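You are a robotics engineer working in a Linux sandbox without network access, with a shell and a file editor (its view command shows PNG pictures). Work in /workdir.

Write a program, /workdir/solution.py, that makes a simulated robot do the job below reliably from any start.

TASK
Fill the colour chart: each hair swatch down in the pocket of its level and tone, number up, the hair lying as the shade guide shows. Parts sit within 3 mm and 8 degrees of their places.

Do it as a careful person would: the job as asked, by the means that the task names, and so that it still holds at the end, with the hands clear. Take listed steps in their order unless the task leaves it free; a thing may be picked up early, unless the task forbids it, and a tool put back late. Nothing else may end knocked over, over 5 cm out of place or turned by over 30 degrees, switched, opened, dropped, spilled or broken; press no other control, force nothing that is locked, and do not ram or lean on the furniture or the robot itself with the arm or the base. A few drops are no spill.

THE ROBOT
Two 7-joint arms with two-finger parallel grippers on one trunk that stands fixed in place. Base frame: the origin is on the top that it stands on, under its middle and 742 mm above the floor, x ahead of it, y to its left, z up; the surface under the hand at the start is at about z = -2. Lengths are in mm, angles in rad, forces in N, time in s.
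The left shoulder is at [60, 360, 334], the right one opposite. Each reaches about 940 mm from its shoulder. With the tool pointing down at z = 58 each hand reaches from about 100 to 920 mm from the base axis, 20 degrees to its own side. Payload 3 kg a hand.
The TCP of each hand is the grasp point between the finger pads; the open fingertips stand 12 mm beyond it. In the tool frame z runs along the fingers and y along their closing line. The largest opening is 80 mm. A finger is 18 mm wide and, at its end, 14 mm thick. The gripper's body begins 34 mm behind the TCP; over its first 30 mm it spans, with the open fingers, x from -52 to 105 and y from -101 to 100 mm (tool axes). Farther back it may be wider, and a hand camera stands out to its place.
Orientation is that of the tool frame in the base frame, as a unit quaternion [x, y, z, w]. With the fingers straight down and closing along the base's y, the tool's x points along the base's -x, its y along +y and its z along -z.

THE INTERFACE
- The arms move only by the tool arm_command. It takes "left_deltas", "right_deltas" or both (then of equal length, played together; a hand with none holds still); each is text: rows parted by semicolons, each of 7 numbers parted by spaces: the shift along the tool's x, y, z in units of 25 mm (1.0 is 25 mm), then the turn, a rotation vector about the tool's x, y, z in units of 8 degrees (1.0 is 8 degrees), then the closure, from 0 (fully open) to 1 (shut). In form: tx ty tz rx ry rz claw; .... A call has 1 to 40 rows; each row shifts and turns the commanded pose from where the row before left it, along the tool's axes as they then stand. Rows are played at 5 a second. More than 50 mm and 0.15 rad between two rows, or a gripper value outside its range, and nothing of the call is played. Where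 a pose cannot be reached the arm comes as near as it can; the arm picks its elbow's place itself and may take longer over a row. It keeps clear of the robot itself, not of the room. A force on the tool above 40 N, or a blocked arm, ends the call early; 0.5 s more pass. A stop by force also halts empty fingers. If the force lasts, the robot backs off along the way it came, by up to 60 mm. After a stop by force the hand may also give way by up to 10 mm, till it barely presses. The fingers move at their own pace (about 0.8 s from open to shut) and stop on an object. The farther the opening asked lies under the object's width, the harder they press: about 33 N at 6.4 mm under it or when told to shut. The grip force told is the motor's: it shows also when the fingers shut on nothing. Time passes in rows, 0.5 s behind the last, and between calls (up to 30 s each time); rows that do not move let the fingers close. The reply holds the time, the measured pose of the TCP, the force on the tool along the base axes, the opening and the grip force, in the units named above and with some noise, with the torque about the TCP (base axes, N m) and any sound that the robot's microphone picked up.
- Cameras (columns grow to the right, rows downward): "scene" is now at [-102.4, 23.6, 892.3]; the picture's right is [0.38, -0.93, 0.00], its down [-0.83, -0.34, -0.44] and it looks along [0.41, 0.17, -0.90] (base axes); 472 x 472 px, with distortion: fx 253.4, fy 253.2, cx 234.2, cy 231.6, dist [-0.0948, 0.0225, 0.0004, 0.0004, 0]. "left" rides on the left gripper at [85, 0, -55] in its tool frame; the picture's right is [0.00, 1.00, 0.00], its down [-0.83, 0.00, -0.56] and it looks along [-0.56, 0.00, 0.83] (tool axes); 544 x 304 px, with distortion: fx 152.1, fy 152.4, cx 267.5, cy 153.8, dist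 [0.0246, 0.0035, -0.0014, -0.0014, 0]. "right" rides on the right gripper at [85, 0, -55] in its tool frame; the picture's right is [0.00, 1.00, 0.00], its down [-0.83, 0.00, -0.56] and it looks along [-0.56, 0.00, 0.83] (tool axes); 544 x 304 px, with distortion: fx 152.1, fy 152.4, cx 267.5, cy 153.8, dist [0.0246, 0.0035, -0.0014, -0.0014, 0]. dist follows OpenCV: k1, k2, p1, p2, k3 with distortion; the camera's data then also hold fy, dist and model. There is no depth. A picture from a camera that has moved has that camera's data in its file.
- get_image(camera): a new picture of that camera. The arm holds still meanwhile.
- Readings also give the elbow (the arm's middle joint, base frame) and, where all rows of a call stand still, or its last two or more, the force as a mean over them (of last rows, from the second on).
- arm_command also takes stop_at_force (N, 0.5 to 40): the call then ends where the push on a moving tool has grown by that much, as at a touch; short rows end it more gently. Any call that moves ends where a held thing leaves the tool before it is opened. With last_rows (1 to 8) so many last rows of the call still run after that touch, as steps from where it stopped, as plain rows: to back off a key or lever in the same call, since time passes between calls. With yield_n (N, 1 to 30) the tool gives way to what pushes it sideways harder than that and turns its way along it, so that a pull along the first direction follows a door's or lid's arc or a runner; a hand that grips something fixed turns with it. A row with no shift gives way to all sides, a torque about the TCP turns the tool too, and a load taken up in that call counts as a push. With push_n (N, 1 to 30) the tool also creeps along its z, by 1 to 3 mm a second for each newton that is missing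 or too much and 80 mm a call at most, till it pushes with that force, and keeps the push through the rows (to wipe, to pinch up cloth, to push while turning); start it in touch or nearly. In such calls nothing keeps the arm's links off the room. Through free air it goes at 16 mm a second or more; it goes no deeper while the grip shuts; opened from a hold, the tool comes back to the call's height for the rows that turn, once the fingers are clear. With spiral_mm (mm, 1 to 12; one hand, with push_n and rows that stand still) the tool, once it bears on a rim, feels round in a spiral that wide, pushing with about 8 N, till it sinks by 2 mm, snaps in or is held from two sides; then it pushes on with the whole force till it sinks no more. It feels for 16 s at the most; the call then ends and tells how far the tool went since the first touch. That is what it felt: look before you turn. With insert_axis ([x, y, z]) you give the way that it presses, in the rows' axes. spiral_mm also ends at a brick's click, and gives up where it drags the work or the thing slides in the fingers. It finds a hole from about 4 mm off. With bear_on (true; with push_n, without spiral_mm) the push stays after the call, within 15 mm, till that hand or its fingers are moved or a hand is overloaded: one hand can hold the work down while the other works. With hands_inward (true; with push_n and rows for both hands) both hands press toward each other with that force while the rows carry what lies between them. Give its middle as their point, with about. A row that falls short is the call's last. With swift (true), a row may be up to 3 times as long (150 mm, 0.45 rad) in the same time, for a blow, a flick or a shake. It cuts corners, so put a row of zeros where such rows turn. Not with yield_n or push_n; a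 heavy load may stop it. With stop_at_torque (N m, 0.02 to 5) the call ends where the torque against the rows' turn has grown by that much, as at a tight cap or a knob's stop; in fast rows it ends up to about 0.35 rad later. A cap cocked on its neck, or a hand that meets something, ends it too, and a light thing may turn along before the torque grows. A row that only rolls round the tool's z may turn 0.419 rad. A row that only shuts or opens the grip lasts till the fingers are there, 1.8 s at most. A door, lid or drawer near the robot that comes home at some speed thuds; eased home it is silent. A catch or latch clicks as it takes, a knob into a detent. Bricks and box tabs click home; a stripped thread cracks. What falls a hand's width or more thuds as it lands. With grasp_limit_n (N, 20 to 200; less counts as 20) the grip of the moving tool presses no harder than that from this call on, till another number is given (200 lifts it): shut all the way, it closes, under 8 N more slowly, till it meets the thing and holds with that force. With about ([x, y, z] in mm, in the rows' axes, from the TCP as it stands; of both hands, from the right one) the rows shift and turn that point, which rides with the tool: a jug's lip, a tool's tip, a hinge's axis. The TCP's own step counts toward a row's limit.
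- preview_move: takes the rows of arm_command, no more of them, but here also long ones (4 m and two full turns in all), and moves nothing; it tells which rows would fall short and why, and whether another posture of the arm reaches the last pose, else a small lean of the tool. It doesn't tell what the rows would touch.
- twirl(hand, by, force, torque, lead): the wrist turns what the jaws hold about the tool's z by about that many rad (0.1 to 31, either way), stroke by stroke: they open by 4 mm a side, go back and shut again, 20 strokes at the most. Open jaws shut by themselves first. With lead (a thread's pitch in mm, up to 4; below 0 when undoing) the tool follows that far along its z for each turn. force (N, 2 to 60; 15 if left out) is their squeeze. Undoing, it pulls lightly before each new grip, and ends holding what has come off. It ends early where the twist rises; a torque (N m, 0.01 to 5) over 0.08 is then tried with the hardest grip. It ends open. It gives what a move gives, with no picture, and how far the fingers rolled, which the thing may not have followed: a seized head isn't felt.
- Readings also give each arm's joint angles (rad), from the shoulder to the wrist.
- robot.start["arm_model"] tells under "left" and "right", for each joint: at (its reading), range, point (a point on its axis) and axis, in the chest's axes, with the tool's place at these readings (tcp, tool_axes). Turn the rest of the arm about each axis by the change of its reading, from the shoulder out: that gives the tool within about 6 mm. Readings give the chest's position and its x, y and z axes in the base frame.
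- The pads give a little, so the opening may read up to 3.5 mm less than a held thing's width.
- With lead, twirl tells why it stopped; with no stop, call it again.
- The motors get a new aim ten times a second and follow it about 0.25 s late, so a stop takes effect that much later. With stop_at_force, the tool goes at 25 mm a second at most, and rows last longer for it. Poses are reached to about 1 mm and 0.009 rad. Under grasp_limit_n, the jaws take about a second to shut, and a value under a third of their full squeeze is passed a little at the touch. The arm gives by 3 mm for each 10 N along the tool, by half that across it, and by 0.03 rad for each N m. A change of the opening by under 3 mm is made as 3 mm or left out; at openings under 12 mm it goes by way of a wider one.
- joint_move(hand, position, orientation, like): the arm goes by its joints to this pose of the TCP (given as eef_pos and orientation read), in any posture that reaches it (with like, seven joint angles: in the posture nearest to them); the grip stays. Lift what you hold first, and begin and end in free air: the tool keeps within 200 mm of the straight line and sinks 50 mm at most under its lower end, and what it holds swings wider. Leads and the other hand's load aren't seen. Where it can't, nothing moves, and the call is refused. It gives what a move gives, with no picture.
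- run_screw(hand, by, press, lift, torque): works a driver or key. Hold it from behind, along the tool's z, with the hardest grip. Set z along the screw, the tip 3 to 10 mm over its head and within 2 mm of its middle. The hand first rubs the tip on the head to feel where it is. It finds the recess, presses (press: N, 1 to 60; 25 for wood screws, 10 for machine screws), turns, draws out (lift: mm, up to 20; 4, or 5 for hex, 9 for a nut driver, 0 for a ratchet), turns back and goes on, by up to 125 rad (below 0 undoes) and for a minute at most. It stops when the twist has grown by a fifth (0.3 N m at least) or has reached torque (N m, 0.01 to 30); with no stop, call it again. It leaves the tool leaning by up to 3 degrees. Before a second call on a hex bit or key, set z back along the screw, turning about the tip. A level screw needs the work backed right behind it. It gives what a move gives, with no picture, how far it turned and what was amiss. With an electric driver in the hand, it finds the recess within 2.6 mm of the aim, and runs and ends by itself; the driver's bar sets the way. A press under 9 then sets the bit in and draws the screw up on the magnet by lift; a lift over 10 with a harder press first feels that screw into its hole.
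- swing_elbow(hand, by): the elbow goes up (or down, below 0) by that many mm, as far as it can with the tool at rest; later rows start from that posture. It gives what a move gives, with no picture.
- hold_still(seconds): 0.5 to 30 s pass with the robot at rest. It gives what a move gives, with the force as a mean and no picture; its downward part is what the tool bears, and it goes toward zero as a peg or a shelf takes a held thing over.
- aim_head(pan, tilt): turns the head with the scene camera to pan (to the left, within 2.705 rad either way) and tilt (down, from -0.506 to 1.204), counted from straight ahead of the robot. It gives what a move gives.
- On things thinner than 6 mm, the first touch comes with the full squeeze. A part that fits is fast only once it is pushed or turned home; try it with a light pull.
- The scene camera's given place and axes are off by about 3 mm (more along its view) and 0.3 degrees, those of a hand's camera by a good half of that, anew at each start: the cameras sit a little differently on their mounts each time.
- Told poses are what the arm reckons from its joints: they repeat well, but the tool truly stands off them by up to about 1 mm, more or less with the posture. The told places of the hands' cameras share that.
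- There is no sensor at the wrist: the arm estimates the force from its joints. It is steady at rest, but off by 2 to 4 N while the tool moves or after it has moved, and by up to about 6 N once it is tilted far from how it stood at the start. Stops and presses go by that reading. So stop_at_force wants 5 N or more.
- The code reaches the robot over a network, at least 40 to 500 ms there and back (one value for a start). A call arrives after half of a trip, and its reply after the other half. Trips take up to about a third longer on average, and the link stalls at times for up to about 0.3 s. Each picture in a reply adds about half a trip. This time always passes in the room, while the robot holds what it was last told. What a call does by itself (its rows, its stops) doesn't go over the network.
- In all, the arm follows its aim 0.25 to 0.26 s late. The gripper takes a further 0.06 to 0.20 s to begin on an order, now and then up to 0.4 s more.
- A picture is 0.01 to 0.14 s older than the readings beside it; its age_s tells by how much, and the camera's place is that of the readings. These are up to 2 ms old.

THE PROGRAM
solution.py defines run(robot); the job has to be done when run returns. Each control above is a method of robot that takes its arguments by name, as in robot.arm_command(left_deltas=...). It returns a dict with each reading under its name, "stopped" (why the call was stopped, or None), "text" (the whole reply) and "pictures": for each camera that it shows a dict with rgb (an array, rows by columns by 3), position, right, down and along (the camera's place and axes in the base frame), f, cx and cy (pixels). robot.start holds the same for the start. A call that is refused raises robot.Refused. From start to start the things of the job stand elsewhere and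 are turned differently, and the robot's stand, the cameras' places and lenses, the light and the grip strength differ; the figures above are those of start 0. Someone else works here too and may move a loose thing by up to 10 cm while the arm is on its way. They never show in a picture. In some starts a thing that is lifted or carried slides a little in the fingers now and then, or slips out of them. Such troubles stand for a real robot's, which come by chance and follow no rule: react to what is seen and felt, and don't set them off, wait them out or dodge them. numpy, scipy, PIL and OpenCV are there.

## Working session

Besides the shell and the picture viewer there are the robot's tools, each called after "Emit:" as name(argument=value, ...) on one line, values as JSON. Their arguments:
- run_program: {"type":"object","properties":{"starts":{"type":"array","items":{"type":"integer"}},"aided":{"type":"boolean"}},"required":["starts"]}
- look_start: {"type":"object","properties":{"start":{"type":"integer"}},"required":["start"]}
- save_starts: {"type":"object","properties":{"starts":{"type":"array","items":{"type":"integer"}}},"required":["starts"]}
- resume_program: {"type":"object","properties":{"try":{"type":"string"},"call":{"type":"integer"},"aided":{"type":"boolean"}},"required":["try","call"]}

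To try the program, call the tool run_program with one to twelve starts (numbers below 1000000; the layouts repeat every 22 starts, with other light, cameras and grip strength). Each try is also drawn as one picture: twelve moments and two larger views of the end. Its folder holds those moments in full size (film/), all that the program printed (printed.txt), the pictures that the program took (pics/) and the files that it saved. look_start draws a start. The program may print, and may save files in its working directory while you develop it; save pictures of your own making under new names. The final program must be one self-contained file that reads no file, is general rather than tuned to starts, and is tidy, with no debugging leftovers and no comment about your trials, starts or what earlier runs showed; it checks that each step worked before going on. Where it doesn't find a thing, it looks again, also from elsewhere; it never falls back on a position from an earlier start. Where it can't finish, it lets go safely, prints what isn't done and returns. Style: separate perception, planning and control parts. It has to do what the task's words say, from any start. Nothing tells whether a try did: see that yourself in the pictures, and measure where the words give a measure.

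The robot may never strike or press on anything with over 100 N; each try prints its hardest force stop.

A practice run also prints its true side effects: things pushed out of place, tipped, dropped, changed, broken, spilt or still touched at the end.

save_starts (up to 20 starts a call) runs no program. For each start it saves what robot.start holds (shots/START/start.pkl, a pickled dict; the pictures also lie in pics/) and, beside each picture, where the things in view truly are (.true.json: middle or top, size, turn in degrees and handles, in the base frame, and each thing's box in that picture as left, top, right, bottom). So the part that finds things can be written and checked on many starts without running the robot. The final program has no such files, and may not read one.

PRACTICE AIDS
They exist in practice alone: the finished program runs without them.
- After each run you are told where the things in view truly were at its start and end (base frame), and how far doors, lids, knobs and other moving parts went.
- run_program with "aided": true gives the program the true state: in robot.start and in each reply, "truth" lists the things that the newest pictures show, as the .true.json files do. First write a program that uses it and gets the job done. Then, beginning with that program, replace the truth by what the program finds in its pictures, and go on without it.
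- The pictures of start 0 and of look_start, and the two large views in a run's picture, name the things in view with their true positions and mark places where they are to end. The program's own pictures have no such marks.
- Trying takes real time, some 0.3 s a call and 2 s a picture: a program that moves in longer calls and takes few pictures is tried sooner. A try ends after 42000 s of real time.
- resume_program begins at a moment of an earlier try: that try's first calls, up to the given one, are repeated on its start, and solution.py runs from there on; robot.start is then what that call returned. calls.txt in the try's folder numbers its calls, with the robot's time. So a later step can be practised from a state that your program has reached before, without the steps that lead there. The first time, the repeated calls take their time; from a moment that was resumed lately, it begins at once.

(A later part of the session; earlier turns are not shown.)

Emit:
run_program(starts=[2431,2432,2433,2434,2435,2436,2437,2438,2439,2440,2441])

```text
start 2431: the program ran to its end; ended at 972 s after 567 calls; force stops 0; side effects: none; picture: runs/035_start2431/film.png
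truly, at the start (base frame, mm): hair swatch middle [308.0, -287.0, 6.0], turned 91.0 degrees; hair swatch middle [371.0, -430.0, 6.0], turned -38.0 degrees; hair swatch middle [315.0, 124.0, 6.0], turned -55.0 degrees; hair swatch middle [367.0, -345.0, 6.0], turned -18.0 degrees; hair swatch middle [160.0, 210.0, 6.0], turned 113.0 degrees; hair swatch middle [449.0, -330.0, 6.0], turned -30.0 degrees; hair swatch middle [211.0, -265.0, 6.0], turned 9.0 degrees; hair swatch middle [433.0, 108.0, 6.0], turned 48.0 degrees; hair swatch middle [519.0, 123.0, 6.0], turned -35.0 degrees; hair swatch middle [132.0, 106.0, 6.0], turned 8.0 degrees; hair swatch middle [79.0, -108.0, 6.0], turned 131.0 degrees; hair swatch middle [368.0, 224.0, 6.0], turned -164.0 degrees; hair swatch middle [201.0, -183.0, 6.0], turned 21.0 degrees; hair swatch middle [562.0, 202.0, 6.0], turned 99.0 degrees; hair swatch middle [476.0, 213.0, 6.0], turned 165.0 degrees; shade guide middle [611.0, -84.0, 130.0], turned -106.0 degrees
truly, at the end (base frame, mm): hair swatch middle [439.0, -30.0, 16.0], turned -104.0 degrees; hair swatch middle [427.0, -73.0, 16.0], turned -105.0 degrees; hair swatch middle [415.0, -118.0, 16.0], turned -106.0 degrees; hair swatch middle [403.0, -163.0, 16.0], turned -105.0 degrees; hair swatch middle [372.0, -11.0, 16.0], turned -105.0 degrees; hair swatch middle [360.0, -57.0, 16.0], turned -105.0 degrees; hair swatch middle [348.0, -101.0, 16.0], turned -104.0 degrees; hair swatch middle [337.0, -145.0, 16.0], turned -105.0 degrees; hair swatch middle [305.0, 5.0, 16.0], turned -105.0 degrees; hair swatch middle [293.0, -39.0, 16.0], turned -105.0 degrees; hair swatch middle [282.0, -84.0, 16.0], turned -104.0 degrees; hair swatch middle [270.0, -128.0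, 16.0], turned -104.0 degrees; hair swatch middle [238.0, 23.0, 16.0], turned -105.0 degrees; hair swatch middle [226.0, -22.0, 16.0], turned -105.0 degrees; hair swatch middle [215.0, -66.0, 16.0], turned -105.0 degrees; hair swatch middle [203.0, -111.0, 16.0], turned -104.0 degrees
Setback: swatch 8.6 has slipped.
All swatches are in their pockets.

start 2432: the program ran to its end; ended at 883 s after 475 calls; force stops 0; side effects: none; picture: runs/035_start2432/film.png
truly, at the start (base frame, mm): hair swatch middle [302.0, 21.0, 7.0], turned -76.0 degrees; hair swatch middle [268.0, -58.0, 7.0], turned 21.0 degrees; hair swatch middle [263.0, -162.0, 7.0], turned 147.0 degrees; hair swatch middle [398.0, 522.0, 7.0], turned 160.0 degrees; hair swatch middle [456.0, -60.0, 7.0], turned -51.0 degrees; hair swatch middle [341.0, -204.0, 7.0], turned 8.0 degrees; hair swatch middle [559.0, 553.0, 7.0], turned 57.0 degrees; hair swatch middle [494.0, 506.0, 7.0], turned -157.0 degrees; hair swatch middle [341.0, 406.0, 7.0], turned -79.0 degrees; hair swatch middle [389.0, -30.0, 7.0], turned -166.0 degrees; hair swatch middle [507.0, -126.0, 7.0], turned 13.0 degrees; hair swatch middle [443.0, 451.0, 7.0], turned -166.0 degrees; hair swatch middle [478.0, 37.0, 7.0], turned 89.0 degrees; hair swatch middle [268.0, 456.0, 7.0], turned -176.0 degrees; shade guide middle [679.0, 239.0, 131.0], turned -84.0 degrees
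truly, at the end (base frame, mm): hair swatch middle [452.0, 271.0, 17.0], turned -84.0 degrees; hair swatch middle [456.0, 226.0, 17.0], turned -84.0 degrees; hair swatch middle [461.0, 180.0, 17.0], turned -84.0 degrees; hair swatch middle [466.0, 134.0, 17.0], turned -83.0 degrees; hair swatch middle [383.0, 264.0, 17.0], turned -84.0 degrees; hair swatch middle [388.0, 220.0, 17.0], turned -85.0 degrees; hair swatch middle [392.0, 173.0, 17.0], turned -84.0 degrees; hair swatch middle [397.0, 128.0, 17.0], turned -84.0 degrees; hair swatch middle [315.0, 257.0, 17.0], turned -84.0 degrees; hair swatch middle [319.0, 211.0, 17.0], turned -84.0 degrees; hair swatch middle [324.0, 166.0, 17.0], turned -84.0 degrees; hair swatch middle [328.0, 120.0, 17.0], turned -84.0 degrees; hair swatch middle [246.0, 250.0, 17.0], turned -84.0 degrees; hair swatch middle [251.0, 205.0, 17.0], turned -84.0 degrees; hair swatch middle [256.0, 159.0, 17.0], turned -84.0 degrees; hair swatch middle [260.0, 114.0, 17.0], turned -84.0 degrees
Setback: there is no clear way.
All swatches are in their pockets.

start 2433: the program ran to its end; ended at 916 s after 488 calls; force stops 0; side effects: none; picture: runs/035_start2433/film.png
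truly, at the start (base frame, mm): hair swatch middle [200.0, -316.0, 8.0], turned -119.0 degrees; hair swatch middle [611.0, -324.0, 8.0], turned -122.0 degrees; hair swatch middle [212.0, 129.0, 8.0], turned 44.0 degrees; hair swatch middle [353.0, -358.0, 8.0], turned 167.0 degrees; hair swatch middle [136.0, 110.0, 8.0], turned -76.0 degrees; hair swatch middle [167.0, -205.0, 8.0], turned -146.0 degrees; hair swatch middle [323.0, -285.0, 8.0], turned -132.0 degrees; hair swatch middle [50.0, 209.0, 8.0], turned -73.0 degrees; hair swatch middle [259.0, 68.0, 8.0], turned -79.0 degrees; hair swatch middle [144.0, -118.0, 8.0], turned -56.0 degrees; hair swatch middle [473.0, -289.0, 8.0], turned -162.0 degrees; hair swatch middle [188.0, 224.0, 8.0], turned 90.0 degrees; hair swatch middle [465.0, -410.0, 8.0], turned -55.0 degrees; hair swatch middle [366.0, 184.0, 8.0], turned -87.0 degrees; hair swatch middle [404.0, -273.0, 8.0], turned -146.0 degrees; hair swatch middle [394.0, 302.0, 8.0], turned 43.0 degrees
truly, at the end (base frame, mm): hair swatch middle [463.0, -7.0, 18.0], turned -77.0 degrees; hair swatch middle [473.0, -52.0, 18.0], turned -77.0 degrees; hair swatch middle [484.0, -97.0, 18.0], turned -77.0 degrees; hair swatch middle [493.0, -142.0, 18.0], turned -77.0 degrees; hair swatch middle [396.0, -23.0, 18.0], turned -77.0 degrees; hair swatch middle [405.0, -68.0, 18.0], turned -77.0 degrees; hair swatch middle [416.0, -112.0, 18.0], turned -77.0 degrees; hair swatch middle [426.0, -157.0, 18.0], turned -77.0 degrees; hair swatch middle [329.0, -39.0, 18.0], turned -76.0 degrees; hair swatch middle [338.0, -84.0, 18.0], turned -77.0 degrees; hair swatch middle [349.0, -129.0, 18.0], turned -76.0 degrees; hair swatch middle [359.0, -173.0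, 18.0], turned -77.0 degrees; hair swatch middle [261.0, -54.0, 18.0], turned -77.0 degrees; hair swatch middle [271.0, -99.0, 18.0], turned -77.0 degrees; hair swatch middle [281.0, -144.0, 18.0], turned -77.0 degrees; hair swatch middle [291.0, -189.0, 18.0], turned -77.0 degrees
Setback: swatch 10.3 isn't where it was thought to be.
All swatches are in their pockets.

start 2434: the program ran to its end; ended at 1086 s after 616 calls; force stops 0; side effects: none; picture: runs/035_start2434/film.png
truly, at the start (base frame, mm): hair swatch middle [448.0, 6.0, 5.0], turned -8.0 degrees; hair swatch middle [92.0, 112.0, 5.0], turned -126.0 degrees; hair swatch middle [590.0, 307.0, 5.0], turned -173.0 degrees; hair swatch middle [154.0, -90.0, 5.0], turned 58.0 degrees; hair swatch middle [35.0, -90.0, 5.0], turned 114.0 degrees; hair swatch middle [272.0, -55.0, 5.0], turned 95.0 degrees; hair swatch middle [501.0, 81.0, 5.0], turned 127.0 degrees; hair swatch middle [512.0, 350.0, 5.0], turned -71.0 degrees; hair swatch middle [305.0, 384.0, 5.0], turned 121.0 degrees; hair swatch middle [382.0, -111.0, 5.0], turned -104.0 degrees; hair swatch middle [344.0, 509.0, 5.0], turned 78.0 degrees; hair swatch middle [328.0, -180.0, 5.0], turned 156.0 degrees; hair swatch middle [393.0, 362.0, 5.0], turned -129.0 degrees; hair swatch middle [229.0, -256.0, 5.0], turned -111.0 degrees; hair swatch middle [526.0, 550.0, 5.0], turned -60.0 degrees; shade guide middle [631.0, 36.0, 129.0], turned -124.0 degrees
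truly, at the end (base frame, mm): hair swatch middle [461.0, 137.0, 15.0], turned -124.0 degrees; hair swatch middle [435.0, 99.0, 15.0], turned -124.0 degrees; hair swatch middle [409.0, 60.0, 15.0], turned -124.0 degrees; hair swatch middle [385.0, 21.0, 15.0], turned -124.0 degrees; hair swatch middle [403.0, 175.0, 15.0], turned -123.0 degrees; hair swatch middle [377.0, 136.0, 15.0], turned -124.0 degrees; hair swatch middle [352.0, 98.0, 15.0], turned -123.0 degrees; hair swatch middle [327.0, 60.0, 15.0], turned -123.0 degrees; hair swatch middle [345.0, 213.0, 15.0], turned -124.0 degrees; hair swatch middle [320.0, 174.0, 15.0], turned -123.0 degrees; hair swatch middle [295.0, 136.0, 15.0], turned -123.0 degrees; hair swatch middle [269.0, 98.0, 15.0], turned -124.0 degrees; hair swatch middle [288.0, 251.0, 15.0], turned -124.0 degrees; hair swatch middle [263.0, 212.0, 15.0], turned -123.0 degrees; hair swatch middle [238.0, 174.0, 15.0], turned -124.0 degrees; hair swatch middle [212.0, 136.0, 15.0], turned -123.0 degrees
Setback: the fingers missed swatch 6.1.
Setback: the swatch has slipped out on the way.
Setback: the swatch has slipped out on the way.
All swatches are in their pockets.

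start 2435: the program ran to its end; ended at 1000 s after 527 calls; force stops 0; side effects: none; picture: runs/035_start2435/film.png
truly, at the start (base frame, mm): hair swatch middle [521.0, -285.0, 8.0], turned -18.0 degrees; hair swatch middle [55.0, -160.0, 8.0], turned 124.0 degrees; hair swatch middle [323.0, 271.0, 8.0], turned -104.0 degrees; hair swatch middle [259.0, -387.0, 8.0], turned 20.0 degrees; hair swatch middle [473.0, 231.0, 8.0], turned 71.0 degrees; hair swatch middle [435.0, -320.0, 8.0], turned -74.0 degrees; hair swatch middle [277.0, -289.0, 8.0], turned -150.0 degrees; hair swatch middle [534.0, 54.0, 8.0], turned 20.0 degrees; hair swatch middle [189.0, 365.0, 8.0], turned 112.0 degrees; hair swatch middle [342.0, 372.0, 8.0], turned 68.0 degrees; hair swatch middle [448.0, -195.0, 8.0], turned -144.0 degrees; hair swatch middle [107.0, 105.0, 8.0], turned -172.0 degrees; hair swatch middle [369.0, -202.0, 8.0], turned 68.0 degrees; hair swatch middle [541.0, -54.0, 8.0], turned -2.0 degrees; hair swatch middle [158.0, -168.0, 8.0], turned -12.0 degrees; hair swatch middle [127.0, -88.0, 8.0], turned 153.0 degrees
truly, at the end (base frame, mm): hair swatch middle [468.0, 28.0, 18.0], turned -90.0 degrees; hair swatch middle [467.0, -18.0, 18.0], turned -90.0 degrees; hair swatch middle [468.0, -64.0, 18.0], turned -90.0 degrees; hair swatch middle [468.0, -111.0, 18.0], turned -90.0 degrees; hair swatch middle [399.0, 28.0, 18.0], turned -90.0 degrees; hair swatch middle [399.0, -18.0, 18.0], turned -90.0 degrees; hair swatch middle [398.0, -65.0, 18.0], turned -90.0 degrees; hair swatch middle [398.0, -111.0, 18.0], turned -90.0 degrees; hair swatch middle [330.0, 28.0, 18.0], turned -89.0 degrees; hair swatch middle [330.0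, -18.0, 18.0], turned -90.0 degrees; hair swatch middle [329.0, -64.0, 18.0], turned -90.0 degrees; hair swatch middle [329.0, -111.0, 18.0], turned -90.0 degrees; hair swatch middle [261.0, 28.0, 18.0], turned -90.0 degrees; hair swatch middle [261.0, -18.0, 18.0], turned -91.0 degrees; hair swatch middle [261.0, -64.0, 18.0], turned -90.0 degrees; hair swatch middle [260.0, -111.0, 18.0], turned -90.0 degrees
All swatches are in their pockets.

start 2436: the program ran to its end; ended at 709 s after 444 calls; force stops 0; side effects: none; picture: runs/035_start2436/film.png
truly, at the start (base frame, mm): hair swatch middle [500.0, -89.0, 3.0], turned 141.0 degrees; hair swatch middle [397.0, -135.0, 3.0], turned 60.0 degrees; hair swatch middle [301.0, 398.0, 3.0], turned -140.0 degrees; hair swatch middle [189.0, -283.0, 3.0], turned -96.0 degrees; hair swatch middle [415.0, 508.0, 3.0], turned -169.0 degrees; hair swatch middle [208.0, -183.0, 3.0], turned 53.0 degrees; hair swatch middle [465.0, -200.0, 3.0], turned 88.0 degrees; hair swatch middle [557.0, 274.0, 3.0], turned 71.0 degrees; hair swatch middle [370.0, 391.0, 3.0], turned 9.0 degrees; hair swatch middle [146.0, 239.0, 3.0], turned 162.0 degrees; hair swatch middle [325.0, -346.0, 3.0], turned 20.0 degrees; hair swatch middle [311.0, -90.0, 3.0], turned 114.0 degrees; hair swatch middle [471.0, 274.0, 3.0], turned 4.0 degrees; hair swatch middle [167.0, -13.0, 3.0], turned -36.0 degrees; hair swatch middle [371.0, 292.0, 3.0], turned -78.0 degrees; shade guide middle [700.0, 65.0, 127.0], turned -94.0 degrees
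truly, at the end (base frame, mm): hair swatch middle [488.0, 130.0, 13.0], turned -95.0 degrees; hair swatch middle [484.0, 84.0, 13.0], turned -95.0 degrees; hair swatch middle [481.0, 38.0, 13.0], turned -94.0 degrees; hair swatch middle [477.0, -8.0, 13.0], turned -94.0 degrees; hair swatch middle [419.0, 136.0, 13.0], turned -94.0 degrees; hair swatch middle [415.0, 89.0, 13.0], turned -94.0 degrees; hair swatch middle [412.0, 44.0, 13.0], turned -95.0 degrees; hair swatch middle [408.0, -2.0, 13.0], turned -94.0 degrees; hair swatch middle [350.0, 140.0, 13.0], turned -95.0 degrees; hair swatch middle [346.0, 95.0, 13.0], turned -94.0 degrees; hair swatch middle [343.0, 48.0, 13.0], turned -94.0 degrees; hair swatch middle [340.0, 2.0, 13.0], turned -94.0 degrees; hair swatch middle [281.0, 145.0, 13.0], turned -94.0 degrees; hair swatch middle [277.0, 100.0, 13.0], turned -94.0 degrees; hair swatch middle [275.0, 54.0, 13.0], turned -94.0 degrees; hair swatch middle [270.0, 8.0, 13.0], turned -94.0 degrees
All swatches are in their pockets.

start 2437: the program ran to its end; ended at 1079 s after 621 calls; force stops 0; side effects: none; picture: runs/035_start2437/film.png
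truly, at the start (base frame, mm): hair swatch middle [353.0, -209.0, 5.0], turned -172.0 degrees; hair swatch middle [383.0, -314.0, 5.0], turned 5.0 degrees; hair swatch middle [347.0, 173.0, 5.0], turned 97.0 degrees; hair swatch middle [492.0, -6.0, 5.0], turned -167.0 degrees; hair swatch middle [373.0, 369.0, 5.0], turned 156.0 degrees; hair swatch middle [225.0, -322.0, 5.0], turned 116.0 degrees; hair swatch middle [461.0, -218.0, 5.0], turned 105.0 degrees; hair swatch middle [94.0, -137.0, 5.0], turned -107.0 degrees; hair swatch middle [476.0, 169.0, 5.0], turned -83.0 degrees; hair swatch middle [312.0, 249.0, 5.0], turned 142.0 degrees; hair swatch middle [392.0, -452.0, 5.0], turned -16.0 degrees; hair swatch middle [397.0, 265.0, 5.0], turned 122.0 degrees; hair swatch middle [254.0, -250.0, 5.0], turned -3.0 degrees; hair swatch middle [482.0, 279.0, 5.0], turned -6.0 degrees; hair swatch middle [331.0, -407.0, 5.0], turned -17.0 degrees; hair swatch middle [128.0, 223.0, 5.0], turned -61.0 degrees
truly, at the end (base frame, mm): hair swatch middle [419.0, 16.0, 15.0], turned -89.0 degrees; hair swatch middle [421.0, -29.0, 15.0], turned -89.0 degrees; hair swatch middle [422.0, -75.0, 15.0], turned -89.0 degrees; hair swatch middle [473.0, -6.0, 7.0], turned 98.0 degrees; hair swatch middle [350.0, 15.0, 15.0], turned -89.0 degrees; hair swatch middle [351.0, -31.0, 15.0], turned -89.0 degrees; hair swatch middle [352.0, -77.0, 15.0], turned -89.0 degrees; hair swatch middle [353.0, -122.0, 15.0], turned -89.0 degrees; hair swatch middle [281.0, 13.0, 15.0], turned -89.0 degrees; hair swatch middle [282.0, -33.0, 15.0], turned -89.0 degrees; hair swatch middle [283.0, -79.0, 15.0], turned -89.0 degrees; hair swatch middle [284.0, -124.0, 15.0], turned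 -89.0 degrees; hair swatch middle [212.0, 13.0, 15.0], turned -89.0 degrees; hair swatch middle [213.0, -34.0, 15.0], turned -89.0 degrees; hair swatch middle [215.0, -80.0, 15.0], turned -89.0 degrees; hair swatch middle [215.0, -125.0, 15.0], turned -89.0 degrees
Setback: swatch 10.1 has slipped.
Not in their pockets: 10.1.

start 2438: the program ran to its end; ended at 1028 s after 549 calls; force stops 0; side effects: none; picture: runs/035_start2438/film.png
truly, at the start (base frame, mm): hair swatch middle [556.0, -135.0, 5.0], turned -90.0 degrees; hair swatch middle [151.0, -52.0, 5.0], turned -12.0 degrees; hair swatch middle [617.0, 443.0, 5.0], turned 96.0 degrees; hair swatch middle [413.0, -261.0, 5.0], turned 159.0 degrees; hair swatch middle [247.0, -62.0, 5.0], turned 166.0 degrees; hair swatch middle [344.0, -190.0, 5.0], turned 64.0 degrees; hair swatch middle [411.0, 435.0, 5.0], turned 173.0 degrees; hair swatch middle [515.0, 325.0, 5.0], turned -169.0 degrees; hair swatch middle [485.0, 533.0, 5.0], turned -2.0 degrees; hair swatch middle [542.0, -20.0, 5.0], turned 115.0 degrees; hair swatch middle [307.0, 322.0, 5.0], turned 80.0 degrees; hair swatch middle [350.0, -85.0, 5.0], turned -112.0 degrees; hair swatch middle [232.0, 401.0, 5.0], turned 102.0 degrees; hair swatch middle [227.0, -154.0, 5.0], turned 52.0 degrees; hair swatch middle [443.0, 301.0, 5.0], turned -75.0 degrees; shade guide middle [699.0, 148.0, 129.0], turned -90.0 degrees
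truly, at the end (base frame, mm): hair swatch middle [476.0, 173.0, 15.0], turned -89.0 degrees; hair swatch middle [476.0, 127.0, 15.0], turned -89.0 degrees; hair swatch middle [478.0, 81.0, 15.0], turned -89.0 degrees; hair swatch middle [478.0, 35.0, 15.0], turned -89.0 degrees; hair swatch middle [407.0, 173.0, 15.0], turned -90.0 degrees; hair swatch middle [408.0, 126.0, 15.0], turned -89.0 degrees; hair swatch middle [409.0, 80.0, 15.0], turned -89.0 degrees; hair swatch middle [410.0, 34.0, 15.0], turned -89.0 degrees; hair swatch middle [338.0, 171.0, 15.0], turned -89.0 degrees; hair swatch middle [339.0, 126.0, 15.0], turned -89.0 degrees; hair swatch middle [339.0, 79.0, 15.0], turned -89.0 degrees; hair swatch middle [341.0, 34.0, 15.0], turned -89.0 degrees; hair swatch middle [269.0, 170.0, 15.0], turned -90.0 degrees; hair swatch middle [269.0, 124.0, 15.0], turned -89.0 degrees; hair swatch middle [270.0, 78.0, 15.0], turned -89.0 degrees; hair swatch middle [271.0, 32.0, 15.0], turned -89.0 degrees
Setback: the swatch has slipped out on the way.
Setback: swatch 10.4 isn't where it was thought to be.
Setback: there is no clear way.
All swatches are in their pockets.

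start 2439: the program ran to its end; ended at 999 s after 590 calls; force stops 0; side effects: none; picture: runs/035_start2439/film.png
truly, at the start (base frame, mm): hair swatch middle [333.0, -97.0, 8.0], turned -10.0 degrees; hair swatch middle [116.0, -162.0, 8.0], turned 139.0 degrees; hair swatch middle [231.0, -178.0, 8.0], turned -7.0 degrees; hair swatch middle [199.0, 275.0, 8.0], turned -42.0 degrees; hair swatch middle [431.0, -231.0, 8.0], turned 154.0 degrees; hair swatch middle [465.0, -147.0, 8.0], turned 177.0 degrees; hair swatch middle [499.0, 444.0, 8.0], turned 136.0 degrees; hair swatch middle [519.0, 264.0, 8.0], turned 26.0 degrees; hair swatch middle [413.0, 484.0, 8.0], turned -10.0 degrees; hair swatch middle [322.0, -251.0, 8.0], turned -45.0 degrees; hair swatch middle [334.0, 413.0, 8.0], turned 117.0 degrees; hair swatch middle [120.0, 74.0, 8.0], turned 163.0 degrees; hair swatch middle [167.0, 190.0, 8.0], turned -63.0 degrees; hair swatch middle [182.0, -286.0, 8.0], turned 52.0 degrees; hair swatch middle [563.0, 169.0, 8.0], turned -172.0 degrees; shade guide middle [654.0, -88.0, 132.0], turned -103.0 degrees
truly, at the end (base frame, mm): hair swatch middle [495.0, 95.0, 18.0], turned -105.0 degrees; hair swatch middle [483.0, 50.0, 18.0], turned -104.0 degrees; hair swatch middle [472.0, 6.0, 18.0], turned -105.0 degrees; hair swatch middle [459.0, -39.0, 18.0], turned -105.0 degrees; hair swatch middle [428.0, 112.0, 18.0], turned -105.0 degrees; hair swatch middle [416.0, 67.0, 18.0], turned -105.0 degrees; hair swatch middle [405.0, 23.0, 18.0], turned -105.0 degrees; hair swatch middle [393.0, -22.0, 18.0], turned -104.0 degrees; hair swatch middle [362.0, 129.0, 18.0], turned -105.0 degrees; hair swatch middle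 [350.0, 86.0, 18.0], turned -105.0 degrees; hair swatch middle [338.0, 41.0, 18.0], turned -104.0 degrees; hair swatch middle [326.0, -4.0, 18.0], turned -105.0 degrees; hair swatch middle [295.0, 147.0, 18.0], turned -104.0 degrees; hair swatch middle [284.0, 103.0, 18.0], turned -105.0 degrees; hair swatch middle [271.0, 58.0, 18.0], turned -105.0 degrees; hair swatch middle [260.0, 14.0, 18.0], turned -105.0 degrees
Setback: swatch 8.6 isn't where it was thought to be.
Setback: the swatch has slipped out on the way.
All swatches are in their pockets.

start 2440: the program ran to its end; ended at 1885 s after 901 calls; force stops 0; side effects: none; picture: runs/035_start2440/film.png
truly, at the start (base frame, mm): hair swatch middle [485.0, -15.0, 2.0], turned -143.0 degrees; hair swatch middle [411.0, -235.0, 2.0], turned 66.0 degrees; hair swatch middle [62.0, 247.0, 2.0], turned -71.0 degrees; hair swatch middle [157.0, -232.0, 2.0], turned 110.0 degrees; hair swatch middle [216.0, 143.0, 2.0], turned -20.0 degrees; hair swatch middle [349.0, -376.0, 2.0], turned 83.0 degrees; hair swatch middle [489.0, -460.0, 2.0], turned 163.0 degrees; hair swatch middle [378.0, 205.0, 2.0], turned -175.0 degrees; hair swatch middle [209.0, 319.0, 2.0], turned 78.0 degrees; hair swatch middle [143.0, 246.0, 2.0], turned 127.0 degrees; hair swatch middle [362.0, -302.0, 2.0], turned 97.0 degrees; hair swatch middle [92.0, 71.0, 2.0], turned -63.0 degrees; hair swatch middle [308.0, -443.0, 2.0], turned -81.0 degrees; hair swatch middle [358.0, 328.0, 2.0], turned 118.0 degrees; hair swatch middle [506.0, -221.0, 2.0], turned 107.0 degrees; hair swatch middle [430.0, 137.0, 2.0], turned 81.0 degrees
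truly, at the end (base frame, mm): hair swatch middle [414.0, 19.0, 12.0], turned -80.0 degrees; hair swatch middle [421.0, -26.0, 12.0], turned -81.0 degrees; hair swatch middle [62.0, 247.0, 2.0], turned -71.0 degrees; hair swatch middle [438.0, -117.0, 12.0], turned -80.0 degrees; hair swatch middle [345.0, 8.0, 12.0], turned -81.0 degrees; hair swatch middle [354.0, -38.0, 12.0], turned -80.0 degrees; hair swatch middle [362.0, -84.0, 12.0], turned -81.0 degrees; hair swatch middle [370.0, -128.0, 12.0], turned -80.0 degrees; hair swatch middle [277.0, -5.0, 12.0], turned -81.0 degrees; hair swatch middle [285.0, -50.0, 12.0], turned -80.0 degrees; hair swatch middle [293.0, -96.0, 12.0], turned -79.0 degrees; hair swatch middle [301.0, -140.0, 12.0], turned -80.0 degrees; hair swatch middle [209.0, -17.0, 12.0], turned -80.0 degrees; hair swatch middle [217.0, -63.0, 12.0], turned -80.0 degrees; hair swatch middle [225.0, -108.0, 12.0], turned -81.0 degrees; hair swatch middle [233.0, -153.0, 12.0], turned -80.0 degrees
Setback: there is no clear way.
Setback: there is no clear way.
Setback: the fingers met something at swatch 10.1.
Setback: the finger missed swatch 8.1.
Setback: there is no clear way.
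Setback: there is no clear way.
Setback: there is no clear way.
Setback: there is no clear way.
Setback: there is no clear way.
Setback: there is no clear way.
Setback: there is no clear way.
Setback: there is no clear way.
Setback: there is no clear way.
Setback: there is no clear way.
Setback: there is no clear way.
Setback: there is no clear way.
Setback: there is no clear way.
Setback: there is no clear way.
Setback: there is no clear way.
Not in their pockets: 8.1.

start 2441: the program ran to its end; ended at 710 s after 416 calls; force stops 0; side effects: none; picture: runs/035_start2441/film.png
truly, at the start (base frame, mm): hair swatch middle [230.0, -222.0, 2.0], turned -147.0 degrees; hair swatch middle [342.0, -266.0, 2.0], turned 12.0 degrees; hair swatch middle [264.0, 273.0, 2.0], turned 75.0 degrees; hair swatch middle [436.0, -282.0, 2.0], turned 112.0 degrees; hair swatch middle [362.0, 355.0, 2.0], turned 51.0 degrees; hair swatch middle [322.0, -195.0, 2.0], turned 142.0 degrees; hair swatch middle [457.0, -405.0, 2.0], turned -80.0 degrees; hair swatch middle [345.0, 180.0, 2.0], turned -143.0 degrees; hair swatch middle [221.0, 193.0, 2.0], turned -163.0 degrees; hair swatch middle [517.0, 158.0, 2.0], turned -107.0 degrees; hair swatch middle [534.0, -366.0, 2.0], turned -20.0 degrees; hair swatch middle [128.0, 256.0, 2.0], turned -69.0 degrees; hair swatch middle [365.0, -372.0, 2.0], turned 66.0 degrees; hair swatch middle [385.0, 267.0, 2.0], turned -119.0 degrees; hair swatch middle [398.0, -197.0, 2.0], turned -51.0 degrees; hair swatch middle [116.0, 37.0, 2.0], turned -114.0 degrees
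truly, at the end (base frame, mm): hair swatch middle [474.0, 46.0, 12.0], turned -79.0 degrees; hair swatch middle [483.0, 1.0, 12.0], turned -79.0 degrees; hair swatch middle [491.0, -44.0, 12.0], turned -79.0 degrees; hair swatch middle [501.0, -89.0, 12.0], turned -80.0 degrees; hair swatch middle [406.0, 33.0, 12.0], turned -79.0 degrees; hair swatch middle [415.0, -12.0, 12.0], turned -78.0 degrees; hair swatch middle [425.0, -57.0, 12.0], turned -79.0 degrees; hair swatch middle [433.0, -103.0, 12.0], turned -79.0 degrees; hair swatch middle [338.0, 19.0, 12.0], turned -79.0 degrees; hair swatch middle [348.0, -26.0, 12.0], turned -80.0 degrees; hair swatch middle [357.0, -71.0, 12.0], turned -80.0 degrees; hair swatch middle [365.0, -116.0, 12.0], turned -79.0 degrees; hair swatch middle [271.0, 6.0, 12.0], turned -79.0 degrees; hair swatch middle [280.0, -39.0, 12.0], turned -79.0 degrees; hair swatch middle [288.0, -84.0, 12.0], turned -79.0 degrees; hair swatch middle [297.0, -129.0, 12.0], turned -79.0 degrees
All swatches are in their pockets.
```

```bash
cd /workdir
wc -l dev/src/*; ls runs/035_start2437/pics | wc -l; ls runs/035_start2440/pics | wc -l
```

```text
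   230 dev/src/a_geometry.py
   712 dev/src/b_perception.py
   752 dev/src/c_planning.py
   175 dev/src/d_control.py
   390 dev/src/e_job.py
  2259 total
310
288
```

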